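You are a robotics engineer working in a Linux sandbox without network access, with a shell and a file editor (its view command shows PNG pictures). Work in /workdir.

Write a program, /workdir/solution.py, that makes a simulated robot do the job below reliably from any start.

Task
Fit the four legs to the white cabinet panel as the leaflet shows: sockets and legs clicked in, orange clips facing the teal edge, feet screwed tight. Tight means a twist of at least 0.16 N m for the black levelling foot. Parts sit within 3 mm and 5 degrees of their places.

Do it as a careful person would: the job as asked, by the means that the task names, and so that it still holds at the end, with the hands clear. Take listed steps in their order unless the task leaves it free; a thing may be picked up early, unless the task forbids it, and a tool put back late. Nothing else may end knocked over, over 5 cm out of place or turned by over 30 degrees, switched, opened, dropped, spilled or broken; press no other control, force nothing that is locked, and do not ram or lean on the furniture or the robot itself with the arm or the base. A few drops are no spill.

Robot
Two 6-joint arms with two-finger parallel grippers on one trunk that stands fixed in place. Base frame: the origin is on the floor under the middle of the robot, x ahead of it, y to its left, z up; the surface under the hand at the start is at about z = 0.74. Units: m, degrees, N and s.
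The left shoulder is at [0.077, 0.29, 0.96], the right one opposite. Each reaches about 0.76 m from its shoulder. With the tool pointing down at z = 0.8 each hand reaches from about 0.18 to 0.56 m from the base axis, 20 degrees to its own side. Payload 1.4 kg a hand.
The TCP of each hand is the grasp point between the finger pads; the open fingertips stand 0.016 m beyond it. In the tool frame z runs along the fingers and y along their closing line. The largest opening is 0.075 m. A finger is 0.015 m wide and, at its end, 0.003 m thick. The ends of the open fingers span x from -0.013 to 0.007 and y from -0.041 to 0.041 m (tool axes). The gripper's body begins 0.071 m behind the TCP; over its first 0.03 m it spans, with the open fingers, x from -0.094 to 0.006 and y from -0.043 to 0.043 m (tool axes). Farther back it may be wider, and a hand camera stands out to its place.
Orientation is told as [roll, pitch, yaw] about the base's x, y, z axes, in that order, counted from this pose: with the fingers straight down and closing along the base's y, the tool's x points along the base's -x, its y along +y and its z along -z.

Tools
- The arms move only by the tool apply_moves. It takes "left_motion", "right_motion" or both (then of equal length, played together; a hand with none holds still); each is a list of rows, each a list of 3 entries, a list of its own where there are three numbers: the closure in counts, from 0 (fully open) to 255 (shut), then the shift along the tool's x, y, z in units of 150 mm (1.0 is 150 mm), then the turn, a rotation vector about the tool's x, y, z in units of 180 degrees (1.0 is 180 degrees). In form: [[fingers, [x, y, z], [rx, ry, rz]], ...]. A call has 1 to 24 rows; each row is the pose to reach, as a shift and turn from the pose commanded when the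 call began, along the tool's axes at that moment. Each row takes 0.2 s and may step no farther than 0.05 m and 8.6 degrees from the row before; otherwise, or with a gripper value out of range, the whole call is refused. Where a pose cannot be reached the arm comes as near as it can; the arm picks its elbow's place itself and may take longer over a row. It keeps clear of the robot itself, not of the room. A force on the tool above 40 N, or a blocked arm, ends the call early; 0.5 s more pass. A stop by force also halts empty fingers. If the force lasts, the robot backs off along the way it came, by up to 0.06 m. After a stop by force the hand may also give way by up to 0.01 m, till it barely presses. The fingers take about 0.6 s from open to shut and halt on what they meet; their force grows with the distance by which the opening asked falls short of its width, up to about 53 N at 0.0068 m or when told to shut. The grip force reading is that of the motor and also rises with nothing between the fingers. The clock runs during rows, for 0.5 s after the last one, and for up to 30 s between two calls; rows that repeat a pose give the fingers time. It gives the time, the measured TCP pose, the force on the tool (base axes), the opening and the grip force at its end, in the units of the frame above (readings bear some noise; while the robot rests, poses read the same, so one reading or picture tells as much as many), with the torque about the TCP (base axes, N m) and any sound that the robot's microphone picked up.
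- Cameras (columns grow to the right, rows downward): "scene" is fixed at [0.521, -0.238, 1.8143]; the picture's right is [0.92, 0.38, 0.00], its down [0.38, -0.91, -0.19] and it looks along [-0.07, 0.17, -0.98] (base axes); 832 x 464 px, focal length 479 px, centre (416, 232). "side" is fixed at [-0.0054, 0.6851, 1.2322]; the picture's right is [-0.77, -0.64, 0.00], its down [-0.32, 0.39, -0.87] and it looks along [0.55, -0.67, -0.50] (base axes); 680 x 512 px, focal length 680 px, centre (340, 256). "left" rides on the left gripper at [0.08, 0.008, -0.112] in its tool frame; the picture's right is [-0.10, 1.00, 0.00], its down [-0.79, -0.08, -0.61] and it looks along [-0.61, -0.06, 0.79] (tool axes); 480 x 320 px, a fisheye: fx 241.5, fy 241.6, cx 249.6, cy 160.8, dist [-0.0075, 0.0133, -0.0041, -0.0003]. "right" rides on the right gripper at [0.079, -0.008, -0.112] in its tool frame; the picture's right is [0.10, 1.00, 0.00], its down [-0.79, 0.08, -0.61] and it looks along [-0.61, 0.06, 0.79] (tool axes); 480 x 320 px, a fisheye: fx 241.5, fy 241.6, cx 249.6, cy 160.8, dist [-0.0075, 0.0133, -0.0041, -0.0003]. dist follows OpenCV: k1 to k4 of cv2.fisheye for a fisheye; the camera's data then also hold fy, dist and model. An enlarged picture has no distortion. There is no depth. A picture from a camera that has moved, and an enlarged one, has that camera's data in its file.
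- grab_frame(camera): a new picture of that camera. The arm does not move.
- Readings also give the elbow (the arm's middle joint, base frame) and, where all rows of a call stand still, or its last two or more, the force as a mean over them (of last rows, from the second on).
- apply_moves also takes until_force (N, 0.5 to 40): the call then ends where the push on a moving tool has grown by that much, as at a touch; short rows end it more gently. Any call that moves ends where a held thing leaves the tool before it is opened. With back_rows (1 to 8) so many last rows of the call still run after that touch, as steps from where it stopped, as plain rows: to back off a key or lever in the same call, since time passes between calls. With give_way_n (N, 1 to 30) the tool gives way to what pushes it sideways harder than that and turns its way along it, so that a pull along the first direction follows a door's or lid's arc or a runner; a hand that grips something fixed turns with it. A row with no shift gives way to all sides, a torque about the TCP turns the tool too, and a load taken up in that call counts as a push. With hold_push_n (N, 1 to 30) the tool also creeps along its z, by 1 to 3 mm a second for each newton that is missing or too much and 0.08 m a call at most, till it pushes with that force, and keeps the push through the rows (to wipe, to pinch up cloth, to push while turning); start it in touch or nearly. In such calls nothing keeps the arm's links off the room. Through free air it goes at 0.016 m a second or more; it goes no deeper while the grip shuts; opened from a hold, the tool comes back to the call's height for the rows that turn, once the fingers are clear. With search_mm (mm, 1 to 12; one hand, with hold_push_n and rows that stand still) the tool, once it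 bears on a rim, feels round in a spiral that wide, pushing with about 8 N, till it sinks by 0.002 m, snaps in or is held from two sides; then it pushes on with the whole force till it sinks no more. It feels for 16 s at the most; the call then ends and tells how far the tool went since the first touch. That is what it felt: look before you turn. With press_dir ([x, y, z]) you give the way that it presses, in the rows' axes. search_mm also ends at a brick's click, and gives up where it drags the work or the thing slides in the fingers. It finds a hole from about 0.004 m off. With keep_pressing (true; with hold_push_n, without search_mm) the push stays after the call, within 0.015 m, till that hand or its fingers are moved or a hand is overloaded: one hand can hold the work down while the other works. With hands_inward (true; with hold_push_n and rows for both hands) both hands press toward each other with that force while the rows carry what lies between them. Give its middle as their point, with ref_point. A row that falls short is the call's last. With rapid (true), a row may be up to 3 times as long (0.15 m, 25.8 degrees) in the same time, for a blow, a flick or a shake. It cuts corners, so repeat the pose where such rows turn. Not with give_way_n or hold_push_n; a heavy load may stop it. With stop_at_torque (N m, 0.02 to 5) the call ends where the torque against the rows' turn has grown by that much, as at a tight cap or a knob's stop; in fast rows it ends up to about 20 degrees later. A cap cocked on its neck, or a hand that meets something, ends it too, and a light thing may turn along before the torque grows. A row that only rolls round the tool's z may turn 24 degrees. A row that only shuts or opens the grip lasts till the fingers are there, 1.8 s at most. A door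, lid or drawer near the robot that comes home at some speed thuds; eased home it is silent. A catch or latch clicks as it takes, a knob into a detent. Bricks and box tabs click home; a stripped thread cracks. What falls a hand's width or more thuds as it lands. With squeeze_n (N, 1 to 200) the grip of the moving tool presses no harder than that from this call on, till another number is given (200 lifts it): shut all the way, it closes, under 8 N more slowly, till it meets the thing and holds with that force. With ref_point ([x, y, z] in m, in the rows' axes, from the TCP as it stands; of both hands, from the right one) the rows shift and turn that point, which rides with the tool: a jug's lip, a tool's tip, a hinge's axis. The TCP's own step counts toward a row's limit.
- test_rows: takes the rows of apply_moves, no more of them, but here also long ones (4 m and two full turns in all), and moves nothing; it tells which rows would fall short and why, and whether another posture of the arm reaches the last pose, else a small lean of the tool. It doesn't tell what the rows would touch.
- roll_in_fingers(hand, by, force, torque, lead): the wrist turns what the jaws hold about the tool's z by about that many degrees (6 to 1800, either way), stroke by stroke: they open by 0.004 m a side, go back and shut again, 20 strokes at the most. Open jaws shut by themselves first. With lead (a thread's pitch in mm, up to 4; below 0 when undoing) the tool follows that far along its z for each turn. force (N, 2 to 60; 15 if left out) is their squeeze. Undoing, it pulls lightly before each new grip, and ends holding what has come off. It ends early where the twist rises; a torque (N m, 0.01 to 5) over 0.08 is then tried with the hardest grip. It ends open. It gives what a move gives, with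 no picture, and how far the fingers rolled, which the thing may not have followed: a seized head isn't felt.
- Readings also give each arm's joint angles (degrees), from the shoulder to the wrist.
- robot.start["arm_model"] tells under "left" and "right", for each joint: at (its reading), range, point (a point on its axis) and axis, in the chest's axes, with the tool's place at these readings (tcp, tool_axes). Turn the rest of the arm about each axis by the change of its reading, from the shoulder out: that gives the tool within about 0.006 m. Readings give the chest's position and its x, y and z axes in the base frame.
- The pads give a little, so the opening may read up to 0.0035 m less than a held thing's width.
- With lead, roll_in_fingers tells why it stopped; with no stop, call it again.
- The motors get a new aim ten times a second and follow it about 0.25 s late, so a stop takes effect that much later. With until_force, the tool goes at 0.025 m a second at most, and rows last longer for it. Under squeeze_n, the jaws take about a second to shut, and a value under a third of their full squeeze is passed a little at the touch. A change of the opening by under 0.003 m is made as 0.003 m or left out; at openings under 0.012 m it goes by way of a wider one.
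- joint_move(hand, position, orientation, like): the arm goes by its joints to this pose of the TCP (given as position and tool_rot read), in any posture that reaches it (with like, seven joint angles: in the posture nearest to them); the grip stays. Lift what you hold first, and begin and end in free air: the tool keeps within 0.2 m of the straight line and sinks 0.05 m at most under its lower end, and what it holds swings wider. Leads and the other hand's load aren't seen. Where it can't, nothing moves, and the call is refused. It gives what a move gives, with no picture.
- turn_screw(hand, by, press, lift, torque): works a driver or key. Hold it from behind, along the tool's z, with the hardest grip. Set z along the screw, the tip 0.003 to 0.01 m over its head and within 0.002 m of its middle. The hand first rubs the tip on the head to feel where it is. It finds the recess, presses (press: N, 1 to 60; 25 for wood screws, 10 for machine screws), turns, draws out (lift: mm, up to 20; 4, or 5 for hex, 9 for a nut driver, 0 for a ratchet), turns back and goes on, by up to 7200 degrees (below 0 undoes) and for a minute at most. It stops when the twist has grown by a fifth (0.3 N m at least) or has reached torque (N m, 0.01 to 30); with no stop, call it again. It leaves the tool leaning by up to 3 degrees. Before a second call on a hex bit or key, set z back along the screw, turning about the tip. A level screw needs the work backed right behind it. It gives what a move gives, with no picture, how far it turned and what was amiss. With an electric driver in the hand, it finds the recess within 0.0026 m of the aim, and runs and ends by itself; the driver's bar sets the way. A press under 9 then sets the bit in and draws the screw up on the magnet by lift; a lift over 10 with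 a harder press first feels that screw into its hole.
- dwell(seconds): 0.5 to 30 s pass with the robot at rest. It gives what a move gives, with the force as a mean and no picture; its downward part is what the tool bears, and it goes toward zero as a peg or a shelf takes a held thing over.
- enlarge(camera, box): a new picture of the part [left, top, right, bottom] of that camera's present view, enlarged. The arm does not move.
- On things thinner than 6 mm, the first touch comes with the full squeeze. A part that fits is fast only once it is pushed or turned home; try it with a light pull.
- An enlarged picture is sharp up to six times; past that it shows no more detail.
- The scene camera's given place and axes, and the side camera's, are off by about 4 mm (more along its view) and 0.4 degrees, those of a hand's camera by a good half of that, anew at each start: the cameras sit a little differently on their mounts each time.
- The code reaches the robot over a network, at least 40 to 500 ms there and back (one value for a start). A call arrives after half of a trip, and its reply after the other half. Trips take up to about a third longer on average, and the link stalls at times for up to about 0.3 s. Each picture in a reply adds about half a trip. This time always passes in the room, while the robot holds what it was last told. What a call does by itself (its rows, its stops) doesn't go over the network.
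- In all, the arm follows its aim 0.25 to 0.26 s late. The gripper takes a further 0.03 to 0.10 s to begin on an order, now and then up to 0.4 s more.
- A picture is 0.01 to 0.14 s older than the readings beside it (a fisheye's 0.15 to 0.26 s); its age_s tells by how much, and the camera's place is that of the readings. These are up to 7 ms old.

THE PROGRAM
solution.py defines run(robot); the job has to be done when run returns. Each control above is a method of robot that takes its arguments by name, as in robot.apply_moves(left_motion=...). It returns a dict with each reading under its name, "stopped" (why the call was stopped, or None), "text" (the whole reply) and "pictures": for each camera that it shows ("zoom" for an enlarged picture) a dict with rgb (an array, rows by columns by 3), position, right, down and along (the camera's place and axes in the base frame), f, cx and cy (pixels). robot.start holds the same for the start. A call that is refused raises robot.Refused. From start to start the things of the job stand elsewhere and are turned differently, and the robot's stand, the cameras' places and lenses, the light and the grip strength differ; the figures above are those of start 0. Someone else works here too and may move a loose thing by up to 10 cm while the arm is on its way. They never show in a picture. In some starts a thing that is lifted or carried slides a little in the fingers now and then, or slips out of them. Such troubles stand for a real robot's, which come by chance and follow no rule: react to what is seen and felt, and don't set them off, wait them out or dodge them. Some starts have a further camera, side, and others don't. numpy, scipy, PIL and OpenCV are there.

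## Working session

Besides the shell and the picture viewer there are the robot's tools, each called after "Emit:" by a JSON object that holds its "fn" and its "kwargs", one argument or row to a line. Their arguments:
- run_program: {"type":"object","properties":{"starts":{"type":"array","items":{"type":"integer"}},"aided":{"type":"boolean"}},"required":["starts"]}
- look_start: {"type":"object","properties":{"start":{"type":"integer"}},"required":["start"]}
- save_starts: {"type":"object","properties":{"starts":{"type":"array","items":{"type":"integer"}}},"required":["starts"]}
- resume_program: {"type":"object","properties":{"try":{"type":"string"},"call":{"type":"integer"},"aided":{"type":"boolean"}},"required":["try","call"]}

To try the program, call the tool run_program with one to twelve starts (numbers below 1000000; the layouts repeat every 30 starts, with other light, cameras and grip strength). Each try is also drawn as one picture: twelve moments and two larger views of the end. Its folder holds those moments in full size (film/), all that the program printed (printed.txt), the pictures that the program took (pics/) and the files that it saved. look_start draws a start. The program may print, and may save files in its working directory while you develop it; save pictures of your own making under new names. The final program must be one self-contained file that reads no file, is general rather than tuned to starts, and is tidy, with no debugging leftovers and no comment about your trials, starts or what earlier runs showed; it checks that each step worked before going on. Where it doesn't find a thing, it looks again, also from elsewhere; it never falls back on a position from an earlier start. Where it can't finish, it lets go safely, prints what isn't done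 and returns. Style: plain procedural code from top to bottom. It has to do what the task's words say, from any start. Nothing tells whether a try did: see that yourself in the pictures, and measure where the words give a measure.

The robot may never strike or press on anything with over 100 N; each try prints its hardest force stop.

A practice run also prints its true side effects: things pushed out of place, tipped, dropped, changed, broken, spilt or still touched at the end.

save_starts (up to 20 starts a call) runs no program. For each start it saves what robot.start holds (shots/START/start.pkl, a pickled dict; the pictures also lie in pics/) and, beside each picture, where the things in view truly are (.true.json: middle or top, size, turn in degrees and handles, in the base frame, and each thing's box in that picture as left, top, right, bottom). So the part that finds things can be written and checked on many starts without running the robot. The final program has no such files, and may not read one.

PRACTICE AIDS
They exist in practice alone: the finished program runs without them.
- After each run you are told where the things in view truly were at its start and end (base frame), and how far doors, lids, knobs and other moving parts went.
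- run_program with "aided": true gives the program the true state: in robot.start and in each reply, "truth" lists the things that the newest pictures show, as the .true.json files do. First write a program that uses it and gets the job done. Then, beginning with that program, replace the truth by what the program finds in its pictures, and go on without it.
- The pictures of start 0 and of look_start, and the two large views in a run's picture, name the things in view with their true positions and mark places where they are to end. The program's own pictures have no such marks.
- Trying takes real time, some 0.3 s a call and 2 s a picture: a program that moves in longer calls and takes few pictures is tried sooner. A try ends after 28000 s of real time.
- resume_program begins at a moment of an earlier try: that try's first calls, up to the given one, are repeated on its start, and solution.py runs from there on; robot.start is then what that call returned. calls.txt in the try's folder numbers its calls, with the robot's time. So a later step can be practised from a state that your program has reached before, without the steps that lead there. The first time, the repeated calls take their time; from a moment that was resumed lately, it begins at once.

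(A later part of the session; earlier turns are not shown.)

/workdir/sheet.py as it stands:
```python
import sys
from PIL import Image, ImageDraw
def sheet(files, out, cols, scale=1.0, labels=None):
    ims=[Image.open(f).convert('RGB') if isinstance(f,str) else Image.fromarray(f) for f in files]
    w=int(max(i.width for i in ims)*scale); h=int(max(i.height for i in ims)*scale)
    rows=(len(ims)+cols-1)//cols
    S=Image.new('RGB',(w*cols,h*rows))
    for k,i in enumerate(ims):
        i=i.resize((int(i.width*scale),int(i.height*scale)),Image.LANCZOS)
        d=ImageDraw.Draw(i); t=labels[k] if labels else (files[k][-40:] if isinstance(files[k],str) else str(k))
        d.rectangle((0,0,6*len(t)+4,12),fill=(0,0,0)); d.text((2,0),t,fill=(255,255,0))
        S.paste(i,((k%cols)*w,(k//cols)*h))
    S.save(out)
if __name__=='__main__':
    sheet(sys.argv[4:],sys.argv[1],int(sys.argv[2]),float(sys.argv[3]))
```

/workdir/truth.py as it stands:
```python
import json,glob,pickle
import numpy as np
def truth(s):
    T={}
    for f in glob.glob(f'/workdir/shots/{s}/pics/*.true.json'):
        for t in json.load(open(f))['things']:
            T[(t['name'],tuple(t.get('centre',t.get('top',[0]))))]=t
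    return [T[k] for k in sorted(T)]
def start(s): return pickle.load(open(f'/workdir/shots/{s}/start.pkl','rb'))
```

View /workdir/v/a.png

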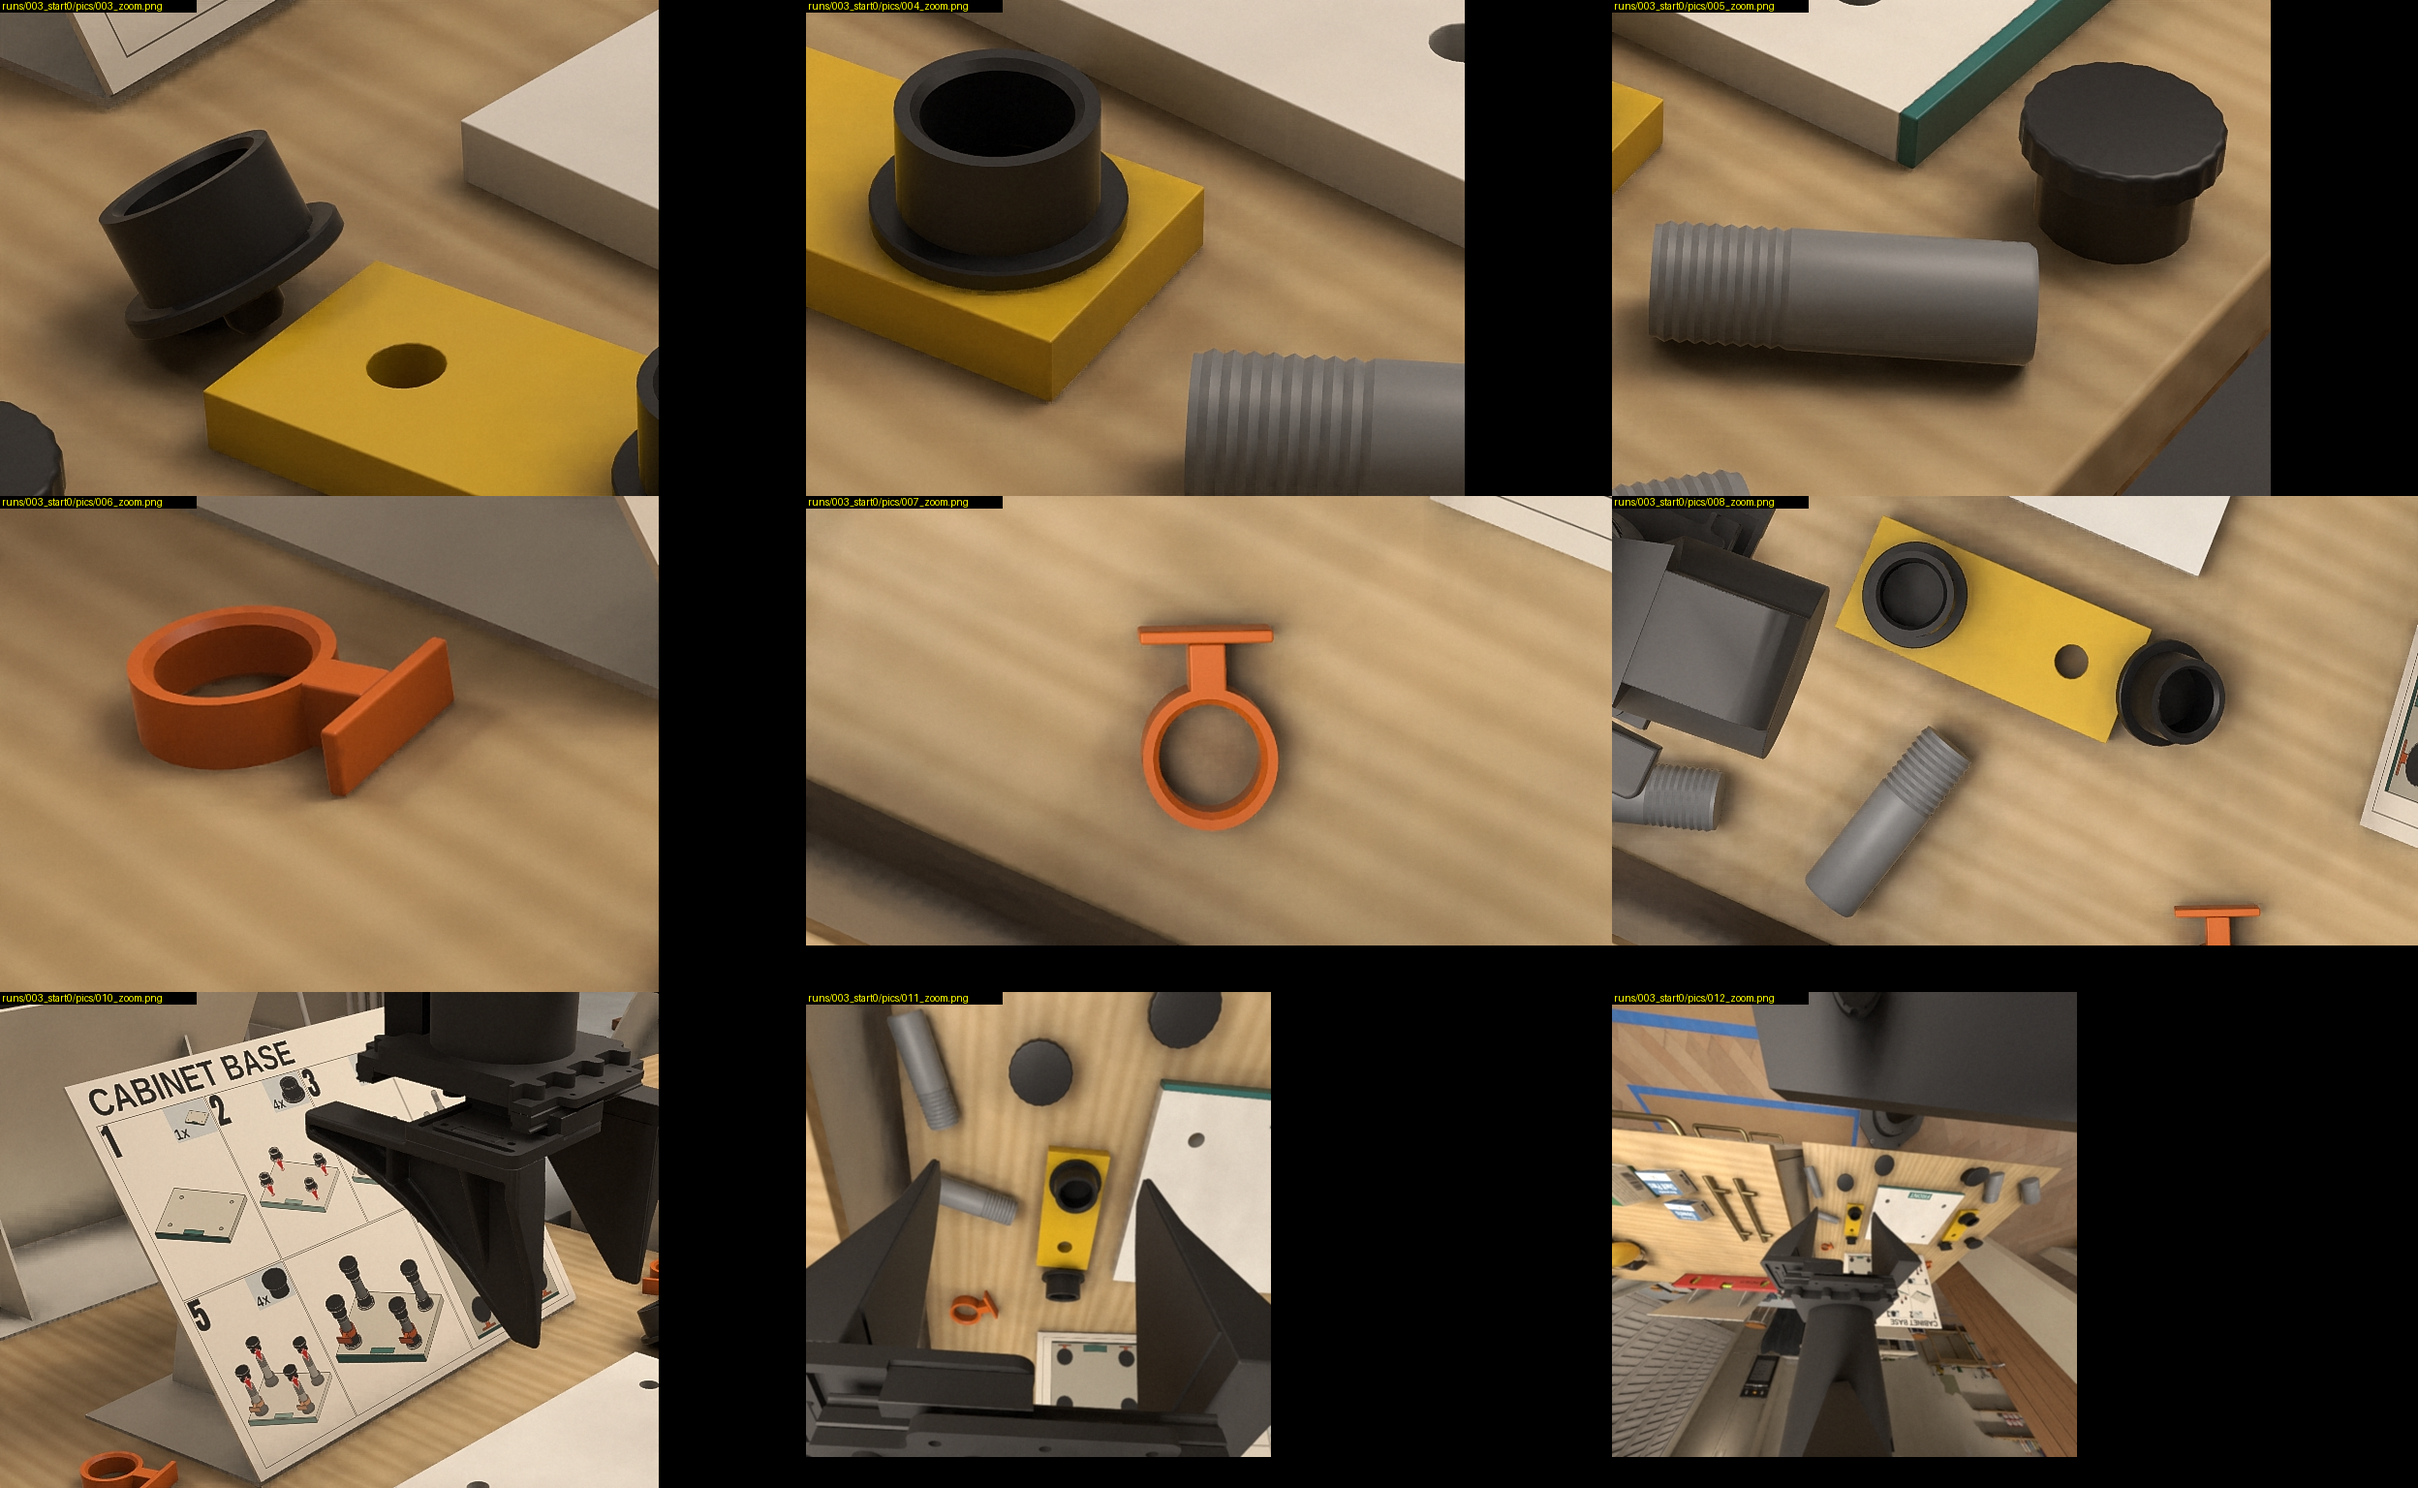

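```bash
cd /workdir; cat > lib0.py <<'E'
import json, numpy as np, cv2
from PIL import Image
from scipy.spatial.transform import Rotation as Rot
def load(path):
    d=json.load(open(path[:-4]+'.json'))
    for k in ('position','right','down','along'): d[k]=np.array(d[k])
    d['rgb']=np.array(Image.open(path).convert('RGB'))
    return d
def camR(p): return np.array([p['right'],p['down'],p['along']]).T
def back(p,uv,z):
    uv=np.asarray(uv,float).reshape(-1,2)
    d=np.c_[(uv[:,0]-p['cx'])/p['f'],(uv[:,1]-p['cy'])/p['f'],np.ones(len(uv))]@camR(p).T
    return p['position']+d*((z-p['position'][2])/d[:,2])[:,None]
def proj(p,X):
    c=(np.asarray(X,float).reshape(-1,3)-p['position'])@camR(p)
    return c[:,:2]/c[:,2:]*p['f']+[p['cx'],p['cy']]
def rectify(p,x0,x1,y0,y1,z,res):
    xs=np.arange(x1,x0,-res); ys=np.arange(y1,y0,-res)
    X,Y=np.meshgrid(xs,ys,indexing='ij')
    uv=proj(p,np.c_[X.ravel(),Y.ravel(),np.full(X.size,z)]).reshape(*X.shape,2).astype(np.float32)-0.5
    return cv2.remap(p['rgb'],uv[...,0],uv[...,1],cv2.INTER_LINEAR)
E
python3 - <<'E'
from lib0 import *
p=load('runs/003_start0/pics/009_zoom.png')
g=p['rgb'].mean(2)
m=(g<110).astype(np.uint8)
n,l,st,c=cv2.connectedComponentsWithStats(m)
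for i in range(1,n):
    if 100<st[i,4]<400: print(st[i],back(p,c[i]+0.5,0.758), 2*np.sqrt(st[i,4]/np.pi)*np.linalg.norm(back(p,c[i],0.758)-back(p,c[i]+[1,0],0.758)))
rgb=p['rgb'].astype(float)
m=((rgb[...,2]/rgb[...,0]>0.8)&(g>150)).astype(np.uint8)
cs,_=cv2.findContours(m,cv2.RETR_EXTERNAL,cv2.CHAIN_APPROX_NONE)
for c in cs:
    if len(c)>500:
        X=back(p,c[:,0]+0.5,0.758)[:,:2]; print(cv2.minAreaRect(X.astype(np.float32)))
Image.fromarray(p['rgb']).save('v/a.png')
p=load('runs/003_start0/pics/007_zoom.png')
a=rectify(p,0.61,0.71,-0.41,-0.31,0.756,0.0002)
p=load('runs/003_start0/pics/008_zoom.png')
b=rectify(p,0.39,0.49,-0.30,-0.20,0.784,0.0002)
for im in (a,b):
    im[::50,:]=im[::50,:]//2; im[:,::50]=im[:,::50]//2
Image.fromarray(np.hstack([a[:500,:500],b[:500,:500]])).save('v/b.png')
E
```

```text
[555  27  19  18 269] [[0.51489822 0.20068426 0.758     ]] 0.017626908980987527
[378  96  16  16 204] [[0.38391934 0.07305698 0.758     ]] 0.015175589758293332
[788 147  23  14 199] [[0.75922183 0.17588913 0.758     ]] 0.014864570788509574
[526 156  17  16 216] [[0.53404675 0.07235484 0.758     ]] 0.015461423510019251
[693 158  37  61 229] [[0.6946085  0.11346148 0.758     ]] 0.015855760163963957
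[723 164  34  17 266] [[0.71445901 0.13861258 0.758     ]] 0.01713476055129502
[730 185  34  16 252] [[0.72735231 0.12297306 0.758     ]] 0.016622227189338163
[712 206  21  15 163] [[0.71357387 0.09447156 0.758     ]] 0.013319994710329576
[706 228  34  15 246] [[0.72002325 0.07565573 0.758     ]] 0.016307378139500787
[783 262  44  69 210] [[0.80734766 0.05105058 0.758     ]] 0.01492013129612781
[288 300  17  17 232] [[ 0.3830391  -0.13726015  0.758     ]] 0.015650493057044943
[795 321  19  16 148] [[0.81774513 0.02276592 0.758     ]] 0.012459367380800864
[803 345  20  18 155] [[0.83281603 0.00333918 0.758     ]] 0.012697332398491813
[440 364  18  17 238] [[ 0.5331965  -0.13794384  0.758     ]] 0.01568980624674138
[780 394  37  18 373] [[ 0.83196517 -0.04483744  0.758     ]] 0.01954307669667996
[744 402  33  50 134] [[ 0.80810521 -0.07706116  0.758     ]] 0.011670512093054778
[788 422  39  18 398] [[ 0.84742465 -0.06528709  0.758     ]] 0.02009807354660084
[752 442  36  19 355] [[ 0.82233412 -0.09488027  0.758     ]] 0.01892105707623186
[678 449  21  15 251] [[ 0.75896464 -0.12589295  0.758     ]] 0.01589736807363409
((0.7379454970359802, 0.023811399936676025), (0.19676701724529266, 0.31767332553863525), 18.509334564208984)
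((0.4585566520690918, -0.03268630802631378), (0.300767183303833, 0.24038037657737732), 89.76905822753906)<stdin>:9: RuntimeWarning: invalid value encountered in divide
```

View /workdir/v/b.png

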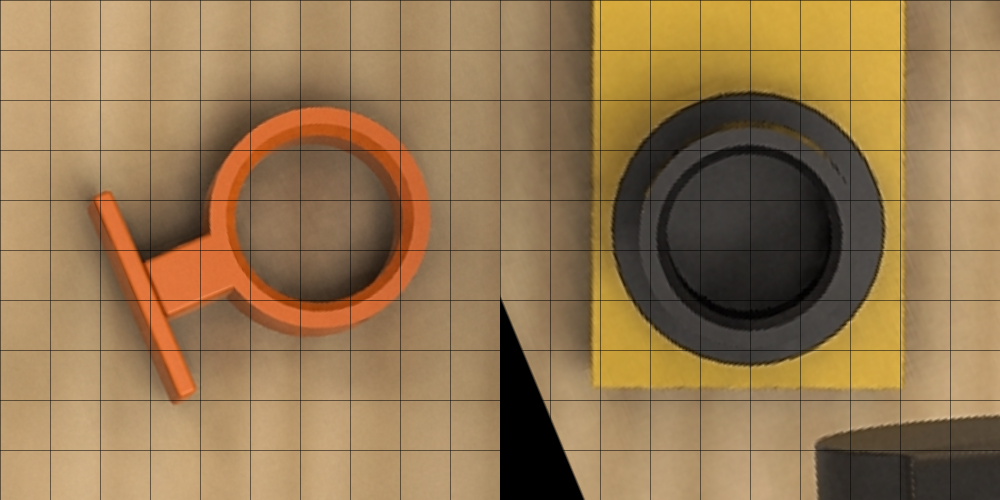

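```bash
cd /workdir; cat > kin_test.py <<'E'
from truth import *
from scipy.spatial.transform import Rotation as Rot
from scipy.optimize import least_squares
R0=np.diag([-1.,1,-1])
def fk(q,s,P):
    q=np.radians(q); a=s*q[0]; u=np.array([np.cos(a),np.sin(a),0]); Z=np.array([0,0,1.])
    d=lambda t: np.sin(t)*u+np.cos(t)*Z
    phi=q[1]+q[3]+q[4]
    R=(Rot.from_euler('ZY',[a,phi-np.pi])).as_matrix()@R0@Rot.from_euler('XZ',[s*(q[5]-np.pi/2),s*q[6]]).as_matrix()
    W=np.array([0.06,-s*0.3,0])+P[0]*u+P[1]*d(q[1])+P[2]*d(q[1]+q[3]-np.radians(P[3]))+P[4]*d(phi)
    return W+R@np.array([P[5],P[6],P[7]]),R,W
for s in range(3):
  st=start(s)
  for h,sg in (('left',-1),('right',1)):
    m=st['arm_model'][h]; pt=np.array(m['point']); ax=np.array(m['axis'])
    R=np.array(m['tool_axes']).T
    # intersection of J5 and J6
    A=np.c_[ax[5],-ax[6]]; t=np.linalg.lstsq(A,pt[6]-pt[5],rcond=None)[0]; W=pt[5]+t[0]*ax[5]
    P=[0.02,0.264,0.2523,13.76,0.0736,0.044,0,0.1669]
    p,RR,WW=fk(m['at'],sg,P)
    print(h,np.linalg.norm(pt[3]-pt[1]).round(4),np.linalg.norm(pt[4]-pt[3]).round(4),np.linalg.norm(W-pt[4]).round(4),(R.T@(m['tcp']-W)).round(4),(p-m['tcp']).round(4),np.degrees(Rot.from_matrix(RR.T@R).as_rotvec()).round(2))
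    pic=st['pictures'][h]; Rt=Rot.from_euler('xyz',st[h+'_tool_rot'],degrees=True).as_matrix()@R0
    print('   cam',(Rt.T@(pic['position']-st[h+'_position'])).round(4),(Rt.T@np.array([pic['right'],pic['down'],pic['along']]).T).T.round(3).tolist(),pic['f'],pic['cx'])
E
python3 kin_test.py
```

```text
left 0.264 0.2522 0.074 [0.044  0.     0.1664] [ 0.0001 -0.     -0.0002] [ 0.01 -0.    0.  ]
   cam [ 0.0796  0.0077 -0.1119] [[-0.098, 0.995, -0.002], [-0.787, -0.078, -0.613], [-0.61, -0.058, 0.79]] 241.5 249.6
right 0.264 0.2523 0.074 [ 4.400e-02 -1.000e-04  1.663e-01] [ 0.      0.0001 -0.0002] [-0. -0. -0.]
   cam [ 0.0784 -0.0075 -0.1119] [[0.097, 0.995, -0.002], [-0.787, 0.075, -0.612], [-0.609, 0.061, 0.791]] 241.5 249.6
left 0.264 0.2522 0.074 [ 0.044  -0.      0.1664] [ 0.      0.     -0.0002] [-0.01 -0.    0.  ]
   cam [ 0.0798  0.0079 -0.1118] [[-0.097, 0.995, -0.001], [-0.787, -0.077, -0.612], [-0.609, -0.059, 0.791]] 241.5 249.6
right 0.264 0.2523 0.074 [0.044  0.     0.1663] [ 0.0001 -0.     -0.0002] [-0.  0. -0.]
   cam [ 0.0802 -0.0062 -0.1115] [[0.098, 0.995, -0.001], [-0.787, 0.077, -0.612], [-0.609, 0.061, 0.791]] 241.5 249.6
left 0.264 0.2523 0.074 [ 0.044  -0.      0.1664] [ 0.      0.     -0.0002] [ 0.01 -0.   -0.  ]
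   cam [ 0.0796  0.0082 -0.1119] [[-0.097, 0.995, -0.0], [-0.787, -0.077, -0.612], [-0.609, -0.059, 0.791]] 241.5 249.6
right 0.264 0.2522 0.074 [0.044  0.     0.1663] [ 0.0001  0.     -0.0002] [-0. -0. -0.]
   cam [ 0.0779 -0.007  -0.1116] [[0.098, 0.995, -0.0], [-0.787, 0.077, -0.612], [-0.609, 0.06, 0.791]] 241.5 249.6
```

```bash
cd /workdir; python3 - <<'E'
from truth import *
from scipy.spatial.transform import Rotation as Rot
R0=np.diag([-1.,1,-1])
for h in ('left','right'):
  A=[]
  for s in range(30):
    st=start(s); pic=st['pictures'][h]; Rt=Rot.from_euler('xyz',st[h+'_tool_rot'],degrees=True).as_matrix()@R0
    Rc=Rt.T@np.array([pic['right'],pic['down'],pic['along']]).T
    A.append(np.r_[1000*Rt.T@(pic['position']-st[h+'_position']),Rot.from_matrix(Rc).as_euler('ZYX',degrees=True),pic['f'],pic['cx'],pic['cy']])
  A=np.array(A); print(h,A.mean(0).round(2),A.std(0).round(2)); print(A[:6].round(2))
from sheet import sheet
sheet([start(s)['pictures']['right']['rgb'][100:300,90:400] for s in (0,1,2,3,4,5,6,7,8)],'v/a.png',3,1.6)
E
```

```text
left [ 7.9560e+01  7.8100e+00 -1.1191e+02  9.5590e+01 -1.0000e-02 -3.7740e+01
  2.4150e+02  2.4960e+02  1.6080e+02] [0.22 0.2  0.16 0.06 0.07 0.07 0.   0.   0.  ]
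[[ 7.9610e+01  7.7500e+00 -1.1188e+02  9.5600e+01  1.0000e-01 -3.7780e+01
   2.4150e+02  2.4960e+02  1.6080e+02]
 [ 7.9790e+01  7.8800e+00 -1.1181e+02  9.5550e+01  4.0000e-02 -3.7750e+01
   2.4150e+02  2.4960e+02  1.6080e+02]
 [ 7.9590e+01  8.1800e+00 -1.1189e+02  9.5570e+01  1.0000e-02 -3.7760e+01
   2.4150e+02  2.4960e+02  1.6080e+02]
 [ 7.9490e+01  7.8600e+00 -1.1170e+02  9.5550e+01 -7.0000e-02 -3.7760e+01
   2.4150e+02  2.4960e+02  1.6080e+02]
 [ 7.9620e+01  7.8500e+00 -1.1194e+02  9.5510e+01 -3.0000e-02 -3.7800e+01
   2.4150e+02  2.4960e+02  1.6080e+02]
 [ 7.9770e+01  7.7300e+00 -1.1208e+02  9.5650e+01 -1.0000e-01 -3.7780e+01
   2.4150e+02  2.4960e+02  1.6080e+02]]
right [ 7.9600e+01 -7.3700e+00 -1.1179e+02  8.4400e+01 -1.0000e-02 -3.7730e+01
  2.4150e+02  2.4960e+02  1.6080e+02] [0.98 0.84 0.21 0.07 0.05 0.07 0.   0.   0.  ]
[[ 7.8400e+01 -7.4700e+00 -1.1190e+02  8.4460e+01  1.2000e-01 -3.7720e+01
   2.4150e+02  2.4960e+02  1.6080e+02]
 [ 8.0180e+01 -6.1700e+00 -1.1148e+02  8.4380e+01  5.0000e-02 -3.7760e+01
   2.4150e+02  2.4960e+02  1.6080e+02]
 [ 7.7930e+01 -6.9600e+00 -1.1165e+02  8.4400e+01  3.0000e-02 -3.7710e+01
   2.4150e+02  2.4960e+02  1.6080e+02]
 [ 8.0140e+01 -7.6000e+00 -1.1213e+02  8.4350e+01 -6.0000e-02 -3.7680e+01
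   2.4150e+02  2.4960e+02  1.6080e+02]
 [ 7.9800e+01 -6.4200e+00 -1.1185e+02  8.4300e+01 -8.0000e-02 -3.7730e+01
   2.4150e+02  2.4960e+02  1.6080e+02]
 [ 8.0190e+01 -6.9600e+00 -1.1158e+02  8.4510e+01 -4.0000e-02 -3.7710e+01
   2.4150e+02  2.4960e+02  1.6080e+02]]
```

View /workdir/v/a.png

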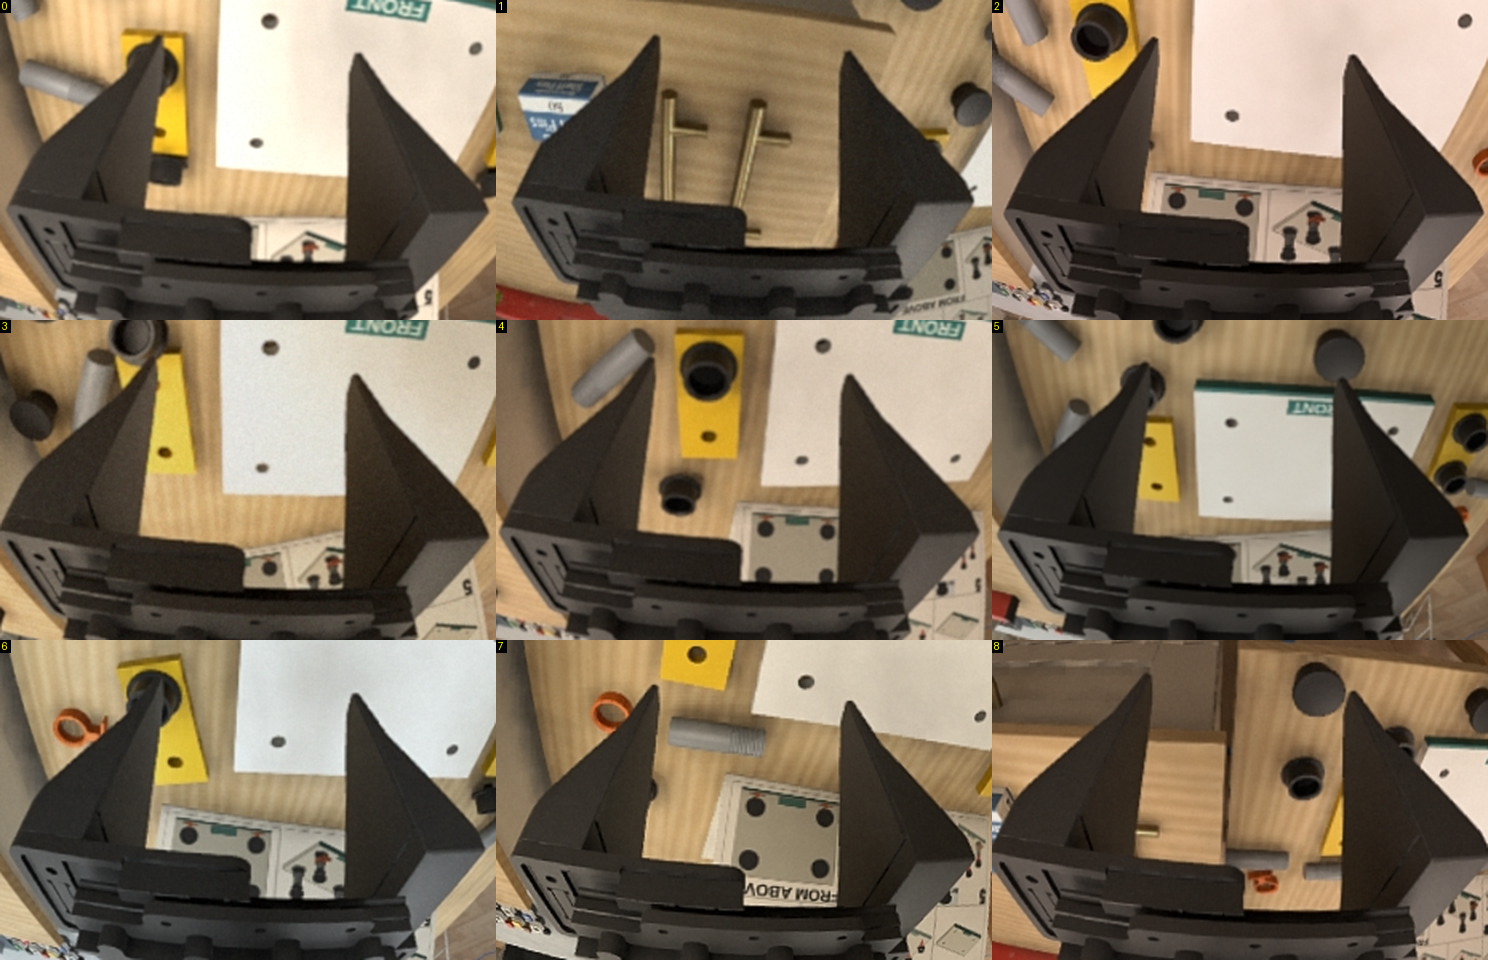

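```bash
cd /workdir; cat > dev_base.py <<'E'
import pickle, time
import numpy as np
from scipy.spatial.transform import Rotation as Rot
DOWN=np.diag([-1.,1,-1]); SIDE={'left':-1,'right':1}
LOG=[]; ST={}
def rv(v): return Rot.from_rotvec(v).as_matrix()
def vr(R): return Rot.from_matrix(R).as_rotvec()
def pose(h):
    r=ST['last']; return np.array(r[h+'_position']), Rot.from_euler('xyz',r[h+'_tool_rot'],degrees=True).as_matrix()@DOWN
def ori(az,tilt,roll=0):
    return Rot.from_euler('ZY',[az,-tilt],degrees=True).as_matrix()@DOWN@rv([0,0,np.radians(roll)])
def call(name,**k):
    r=getattr(ST['robot'],name)(**k); ST['n']=ST.get('n',0)+1
    if 'left_position' in r: ST['last']=r
    LOG.append((ST['n'],name,k,{a:b for a,b in r.items() if a!='pictures'},dict(ST.get('cmd',{}))))
    return r
def begin(robot):
    ST['robot']=robot; ST['last']=robot.start; ST['grip']={'left':0,'right':0}
    ST['cmd']={h:pose(h) for h in SIDE}
def jm(h,p,R):
    e=Rot.from_matrix(R@DOWN).as_euler('xyz',degrees=True)
    ST['cmd'][h]=(np.array(p,float),R)
    return call('joint_move',hand=h,position=[float(x) for x in p],orientation=e.tolist())
def go(h,p=None,R=None,step=0.03,turn=7,hold=0,grip=None,**k):
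    p0,R0=ST['cmd'][h]
    p=p0 if p is None else np.array(p,float); R=R0 if R is None else R
    if grip is not None: ST['grip'][h]=grip
    d=R0.T@(p-p0); w=vr(R0.T@R)
    n=int(min(24-hold,max(1,np.ceil(np.linalg.norm(d)/step),np.ceil(np.degrees(np.linalg.norm(w))/turn))))
    rows=[[ST['grip'][h],(d*t/0.15).tolist(),(w*t/np.pi).tolist()] for t in list(np.arange(1,n+1)/n)+[1]*hold]
    ST['cmd'][h]=(p,R)
    return call('apply_moves',**{h+'_motion':rows},**k)
def brief(h,r=None,tag=''):
    r=r or ST['last']; p,R=pose(h); c=ST['cmd'][h]
    extra=[f'{k}: {v}' for k,v in r.items() if not k.startswith(('left_','right_','chest','time','text','truth','pictures','stopped')) and 'joints allow' not in k]
    print(ST['n'],tag,'t',r['time'],'p',r[h+'_position'],'lag',((p-c[0])*1000).round(1),np.degrees(vr(R@c[1].T)).round(1),'F',r[h+'_wrist_force'],'T',r[h+'_torque'],'gap',r[h+'_finger_gap'],r[h+'_gripper_force'],r['stopped'] or '',extra or '')
def dump(): pickle.dump(LOG,open('log.pkl','wb'))
def things(name,r=None): return [t for t in (r or ST['last']).get('truth',[]) if t['name'].endswith(name)]
E
cat > exp.py <<'E'
def run(robot):
    begin(robot)
    pan=things('panel',robot.start)[0]; c=np.array(pan['centre'])
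    rng=np.random.default_rng(1)
    for h,o in (('right','left'),('left','right')):
        s=SIDE[h]
        jm(o,[0.25,s*0.45,1.0],DOWN)
        jm(h,[0.35,-s*0.1,0.93],DOWN)
        for i in range(22):
            p=np.array([c[0]+rng.uniform(-0.08,0.06),c[1]+rng.uniform(-0.1,0.1),rng.uniform(0.82,0.92)])
            az=np.degrees(np.arctan2(p[1]+s*0.3,p[0]-0.06)); r=np.hypot(p[1]+s*0.3,p[0]-0.06)
            tilt=max(0,(r-0.45)*260)+rng.uniform(0,25)
            R=ori(az+rng.uniform(-50,50)*(1 if r<0.5 else 0.4),tilt)
            go(h,p,R,hold=1); brief(h)
            call('enlarge',camera=h,box=[70,0,430,290])
        p=np.array([c[0]-0.02,c[1]-s*0.05,0.84]); R=ori(s*25,15)
        go(h,p,R,hold=1); brief(h); call('enlarge',camera=h,box=[70,0,430,290])
        for d in [(0,0,2)]*3+[(0,0,-2)]*4+[(2,0,0)]*3+[(-2,0,0)]*4+[(0,2,0)]*3+[(0,-2,0)]*4:
            p=p+np.array(d)*0.001
            go(h,p,R,hold=1); brief(h,tag=str(d)); call('enlarge',camera=h,box=[70,0,430,290])
    dump()
E
cat dev_base.py exp.py > solution.py
```

```text
(no output)
```

Emit:
{"fn": "run_program", "kwargs": {
  "starts": [0,11],
  "aided": true
}}

```text
start 0: the program ran to its end; ended at 163 s after 180 calls; force stops 0; side effects: none; picture: runs/004_start0/film.png
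truly, at the start (base frame, m): white cabinet panel middle [0.452, -0.03, 0.749], turned -90.0 degrees; orange plinth clip middle [0.747, 0.214, 0.748], turned -70.0 degrees; orange plinth clip middle [0.66, -0.362, 0.748], turned -156.0 degrees; black leg socket middle [0.421, 0.191, 0.764], turned -82.0 degrees; grey cabinet leg middle [0.302, 0.321, 0.756], turned 141.0 degrees; black levelling foot middle [0.542, 0.313, 0.757], turned -110.0 degrees; black leg socket middle [0.44, -0.247, 0.764], turned -90.0 degrees; grey cabinet leg middle [0.34, -0.398, 0.756], turned -73.0 degrees; black levelling foot middle [0.268, -0.184, 0.757], turned 81.0 degrees; black leg socket middle [0.573, 0.201, 0.76], turned -158.0 degrees; grey cabinet leg middle [0.304, 0.194, 0.756], turned -56.0 degrees; black levelling foot middle [0.274, 0.101, 0.757], turned 166.0 degrees; black leg socket middle [0.584, -0.243, 0.76], turned -147.0 degrees; grey cabinet leg middle [0.473, -0.359, 0.756], turned -105.0 degrees; black levelling foot middle [0.327, -0.294, 0.757], turned -22.0 degrees; socket rack middle [0.485, -0.247, 0.748], turned -90.0 degrees
truly, at the end (base frame, m): white cabinet panel middle [0.452, -0.03, 0.749], turned -90.0 degrees; orange plinth clip middle [0.747, 0.214, 0.748], turned -70.0 degrees; orange plinth clip middle [0.66, -0.362, 0.748], turned -156.0 degrees; black leg socket middle [0.421, 0.191, 0.764], turned -82.0 degrees; grey cabinet leg middle [0.302, 0.321, 0.756], turned 141.0 degrees; black levelling foot middle [0.542, 0.313, 0.757], turned -110.0 degrees; black leg socket middle [0.44, -0.247, 0.764], turned -90.0 degrees; grey cabinet leg middle [0.34, -0.398, 0.756], turned -73.0 degrees; black levelling foot middle [0.268,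 -0.184, 0.757], turned 81.0 degrees; black leg socket middle [0.573, 0.201, 0.76], turned -158.0 degrees; grey cabinet leg middle [0.304, 0.194, 0.756], turned -56.0 degrees; black levelling foot middle [0.274, 0.101, 0.757], turned 166.0 degrees; black leg socket middle [0.584, -0.243, 0.76], turned -147.0 degrees; grey cabinet leg middle [0.473, -0.359, 0.756], turned -105.0 degrees; black levelling foot middle [0.327, -0.294, 0.757], turned -22.0 degrees; bar handle middle [0.401, -0.517, 0.894], turned -91.0 degrees
0.5  0.2] [ 0.2 -0.2  0.1] F [-0.9, -0.3, -0.4] T [0.02, -0.01, -0.01] gap 0.075 0.1  
147 (0, 0, -2) t 141.8 p [0.4322, 0.0202, 0.8441] lag [0.2 0.2 2.1] [ 0.2 -0.3  0.1] F [-1.5, 0.1, 0.6] T [0.08, 0.0, 0.0] gap 0.075 0.1  
149 (0, 0, -2) t 143.1 p [0.4324, 0.0198, 0.8426] lag [ 0.4 -0.2  2.6] [ 0.1 -0.4  0.1] F [-0.1, -0.2, 0.5] T [0.05, -0.02, -0.03] gap 0.075 0.0  
151 (0, 0, -2) t 144.4 p [0.4321, 0.0202, 0.8415] lag [0.1 0.2 3.5] [ 0.2 -0.3  0.1] F [-0.3, -0.5, 1.1] T [0.05, 0.01, -0.01] gap 0.075 0.0  
153 (2, 0, 0) t 145.7 p [0.4333, 0.021, 0.8387] lag [-0.7  1.   0.7] [ 0.3 -0.1  0.2] F [-3.4, 3.3, 0.2] T [0.01, -0.03, 0.06] gap 0.075 0.0  
155 (2, 0, 0) t 147.0 p [0.436, 0.0208, 0.8399] lag [0.  0.8 1.9] [ 0.2 -0.3  0.3] F [-2.3, 1.6, -0.5] T [0.03, -0.04, 0.02] gap 0.075 0.1  
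157 (2, 0, 0) t 148.3 p [0.4383, 0.02, 0.8404] lag [ 0.3 -0.   2.4] [ 0.1 -0.5  0.4] F [-0.5, -0.1, -0.1] T [0.06, -0.01, 0.02] gap 0.075 0.0  
159 (-2, 0, 0) t 149.6 p [0.4376, 0.0198, 0.8401] lag [ 1.6 -0.2  2.1] [ 0.1 -0.4  0.3] F [1.5, -0.4, 0.6] T [0.02, 0.01, 0.02] gap 0.075 0.0  
161 (-2, 0, 0) t 150.9 p [0.4345, 0.0217, 0.8365] lag [ 0.5  1.7 -1.5] [0.5 0.1 0.2] F [1.2, -0.9, 0.5] T [0.03, -0.01, -0.01] gap 0.075 0.0  
163 (-2, 0, 0) t 152.2 p [0.4316, 0.023, 0.8342] lag [-0.4  3.  -3.8] [0.7 0.3 0.1] F [0.4, -0.3, -0.8] T [0.04, 0.0, -0.02] gap 0.075 0.0  
165 (-2, 0, 0) t 153.6 p [0.4301, 0.0234, 0.8344] lag [ 0.1  3.4 -3.6] [0.7 0.3 0.2] F [2.4, -1.5, -0.7] T [0.04, -0.01, -0.04] gap 0.075 0.1  
167 (0, 2, 0) t 154.9 p [0.4296, 0.0242, 0.8343] lag [-0.4  2.2 -3.7] [0.7 0.3 0.2] F [2.0, -1.7, 0.1] T [0.04, 0.0, 0.01] gap 0.075 0.2  
169 (0, 2, 0) t 156.2 p [0.4293, 0.0256, 0.8355] lag [-0.7  1.6 -2.5] [0.6 0.3 0.3] F [0.8, -1.9, -0.6] T [0.02, 0.0, 0.01] gap 0.075 0.0  
171 (0, 2, 0) t 157.5 p [0.429, 0.0269, 0.835] lag [-1.   0.9 -3. ] [0.7 0.3 0.3] F [0.6, -2.0, 0.9] T [0.02, 0.0, 0.06] gap 0.075 0.1  
173 (0, -2, 0) t 158.8 p [0.4289, 0.0262, 0.8349] lag [-1.1  2.2 -3.1] [0.7 0.3 0.2] F [-1.0, 0.1, -0.4] T [0.07, -0.03, 0.0] gap 0.075 0.0  
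175 (0, -2, 0) t 160.1 p [0.4295, 0.0248, 0.836] lag [-0.5  2.8 -2. ] [0.5 0.2 0.2] F [-0.6, 0.2, -0.8] T [0.01, 0.02, -0.03] gap 0.075 0.2  
177 (0, -2, 0) t 161.5 p [0.431, 0.0222, 0.8381] lag [1.  2.2 0.1] [ 0.2 -0.2  0.2] F [-1.3, 2.2, 0.2] T [0.03, -0.03, -0.02] gap 0.075 0.0  
179 (0, -2, 0) t 162.8 p [0.4315, 0.0203, 0.8389] lag [1.5 2.3 0.9] [ 0.1 -0.3  0.2] F [-2.1, 1.0, 0.3] T [0.01, -0.04, 0.01] gap 0.075 0.1

start 11: the program ran to its end; ended at 145 s after 180 calls; force stops 0; side effects: none; picture: runs/004_start11/film.png
truly, at the start (base frame, m): white cabinet panel middle [0.452, -0.03, 0.749], turned -90.0 degrees; orange plinth clip middle [0.58, 0.308, 0.748], turned -58.0 degrees; orange plinth clip middle [0.607, -0.302, 0.748], turned 159.0 degrees; black leg socket middle [0.44, 0.187, 0.764], turned -90.0 degrees; grey cabinet leg middle [0.467, 0.285, 0.756], turned 163.0 degrees; black levelling foot middle [0.288, 0.302, 0.757], turned 66.0 degrees; black leg socket middle [0.278, -0.204, 0.76], turned -26.0 degrees; grey cabinet leg middle [0.246, -0.313, 0.756], turned -55.0 degrees; black levelling foot middle [0.287, -0.057, 0.757], turned 91.0 degrees; black leg socket middle [0.53, 0.187, 0.764], turned -90.0 degrees; grey cabinet leg middle [0.283, 0.179, 0.756], turned 147.0 degrees; black levelling foot middle [0.668, 0.281, 0.757], turned 167.0 degrees; black leg socket middle [0.564, -0.383, 0.76], turned -81.0 degrees; grey cabinet leg middle [0.456, -0.389, 0.756], turned -126.0 degrees; black levelling foot middle [0.388, -0.348, 0.757], turned -87.0 degrees; socket rack middle [0.485, -0.247, 0.748], turned -90.0 degrees
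truly, at the end (base frame, m): white cabinet panel middle [0.452, -0.03, 0.749], turned -90.0 degrees; orange plinth clip middle [0.58, 0.308, 0.748], turned -58.0 degrees; orange plinth clip middle [0.607, -0.302, 0.748], turned 159.0 degrees; black leg socket middle [0.44, 0.187, 0.764], turned -90.0 degrees; grey cabinet leg middle [0.467, 0.285, 0.756], turned 163.0 degrees; black levelling foot middle [0.288, 0.302, 0.757], turned 66.0 degrees; black leg socket middle [0.278, -0.204, 0.76], turned -26.0 degrees; grey cabinet leg middle [0.246, -0.313, 0.756], turned -55.0 degrees; black levelling foot middle [0.287, -0.057, 0.757], turned 91.0 degrees; black leg socket middle [0.53, 0.187, 0.764], turned -90.0 degrees; grey cabinet leg middle [0.283, 0.179, 0.756], turned 147.0 degrees; black levelling foot middle [0.668, 0.281, 0.757], turned 167.0 degrees; black leg socket middle [0.564, -0.383, 0.76], turned -81.0 degrees; grey cabinet leg middle [0.456, -0.389, 0.756], turned -126.0 degrees; black levelling foot middle [0.388, -0.348, 0.757], turned -87.0 degrees; bar handle middle [0.401, -0.517, 0.894], turned -91.0 degrees
3 -0.1 -0.2] F [-0.1, -0.6, 0.3] T [0.03, 0.0, 0.0] gap 0.075 0.1  
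147 (0, 0, -2) t 126.7 p [0.4311, 0.0204, 0.8426] lag [-0.9  0.4  0.6] [ 0.1 -0.2 -0.2] F [-0.6, 0.5, 0.4] T [0.03, 0.02, -0.01] gap 0.075 0.0  
149 (0, 0, -2) t 127.8 p [0.4316, 0.0202, 0.8416] lag [-0.4  0.2  1.6] [ 0.  -0.4 -0.2] F [-2.4, 2.0, -0.3] T [0.02, -0.04, 0.0] gap 0.075 0.0  
151 (0, 0, -2) t 128.9 p [0.4318, 0.0199, 0.8406] lag [-0.2 -0.1  2.6] [-0.1 -0.5 -0.3] F [0.3, 0.4, 0.2] T [0.02, 0.03, -0.02] gap 0.075 0.0  
153 (2, 0, 0) t 130.0 p [0.4325, 0.0198, 0.8391] lag [-1.5 -0.2  1.1] [ 0.  -0.4 -0.1] F [-2.0, 1.5, -0.8] T [0.04, -0.03, 0.01] gap 0.075 0.0  
155 (2, 0, 0) t 131.1 p [0.4358, 0.0193, 0.8397] lag [-0.2 -0.7  1.7] [-0.1 -0.5  0. ] F [-1.8, 1.8, 1.0] T [-0.01, 0.01, 0.02] gap 0.075 0.1  
157 (2, 0, 0) t 132.2 p [0.4384, 0.019, 0.8393] lag [ 0.4 -1.   1.3] [-0.2 -0.6  0. ] F [-1.9, 2.0, 0.2] T [-0.01, -0.05, 0.02] gap 0.075 0.1  
159 (-2, 0, 0) t 133.3 p [0.437, 0.0195, 0.8388] lag [ 1.  -0.5  0.8] [-0.  -0.3  0. ] F [-1.2, 1.3, -0.9] T [0.01, -0.06, 0.01] gap 0.075 0.0  
161 (-2, 0, 0) t 134.4 p [0.4352, 0.0202, 0.8376] lag [ 1.2  0.2 -0.4] [ 0.2 -0.1 -0. ] F [1.4, -1.0, 0.1] T [0.04, 0.0, 0.02] gap 0.075 0.1  
163 (-2, 0, 0) t 135.6 p [0.4323, 0.021, 0.835] lag [ 0.3  1.  -3. ] [0.4 0.2 0.1] F [2.1, -1.3, 0.9] T [0.04, 0.02, 0.01] gap 0.075 0.1  
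165 (-2, 0, 0) t 136.7 p [0.4311, 0.0216, 0.8347] lag [ 1.1  1.6 -3.3] [0.5 0.3 0.1] F [2.4, -0.9, -0.3] T [0.01, 0.02, -0.04] gap 0.075 0.1  
167 (0, 2, 0) t 137.9 p [0.4299, 0.0232, 0.8335] lag [-0.1  1.2 -4.5] [0.5 0.4 0.1] F [2.2, -1.2, -0.5] T [0.03, 0.02, 0.03] gap 0.075 0.1  
169 (0, 2, 0) t 139.0 p [0.4292, 0.0244, 0.8346] lag [-0.8  0.4 -3.4] [0.5 0.3 0.2] F [1.6, -2.1, -1.0] T [0.01, 0.03, -0.01] gap 0.075 0.0  
171 (0, 2, 0) t 140.1 p [0.4291, 0.0254, 0.8343] lag [-0.9 -0.6 -3.7] [0.5 0.4 0.2] F [2.2, -2.4, 0.4] T [0.01, -0.02, 0.01] gap 0.075 0.1  
173 (0, -2, 0) t 141.2 p [0.4285, 0.0251, 0.8337] lag [-1.5  1.1 -4.3] [0.5 0.4 0.1] F [0.3, -0.2, -0.6] T [0.06, 0.05, 0.01] gap 0.075 0.1  
175 (0, -2, 0) t 142.3 p [0.4293, 0.0232, 0.8348] lag [-0.7  1.2 -3.2] [0.3 0.2 0.1] F [-0.7, 1.2, -0.1] T [0.01, -0.03, 0.0] gap 0.075 0.1  
177 (0, -2, 0) t 143.4 p [0.4295, 0.0222, 0.8358] lag [-0.5  2.2 -2.2] [0.3 0.1 0.1] F [-0.6, 0.9, -1.3] T [0.01, -0.02, -0.05] gap 0.075 0.1  
179 (0, -2, 0) t 144.5 p [0.4306, 0.0195, 0.8384] lag [0.6 1.5 0.4] [ 0.  -0.2  0.1] F [-1.6, 1.3, -0.5] T [0.04, -0.07, 0.02] gap 0.075 0.0
```

```bash
cd /workdir; ls runs
```

```text
003_start0
004_start0
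004_start11
```

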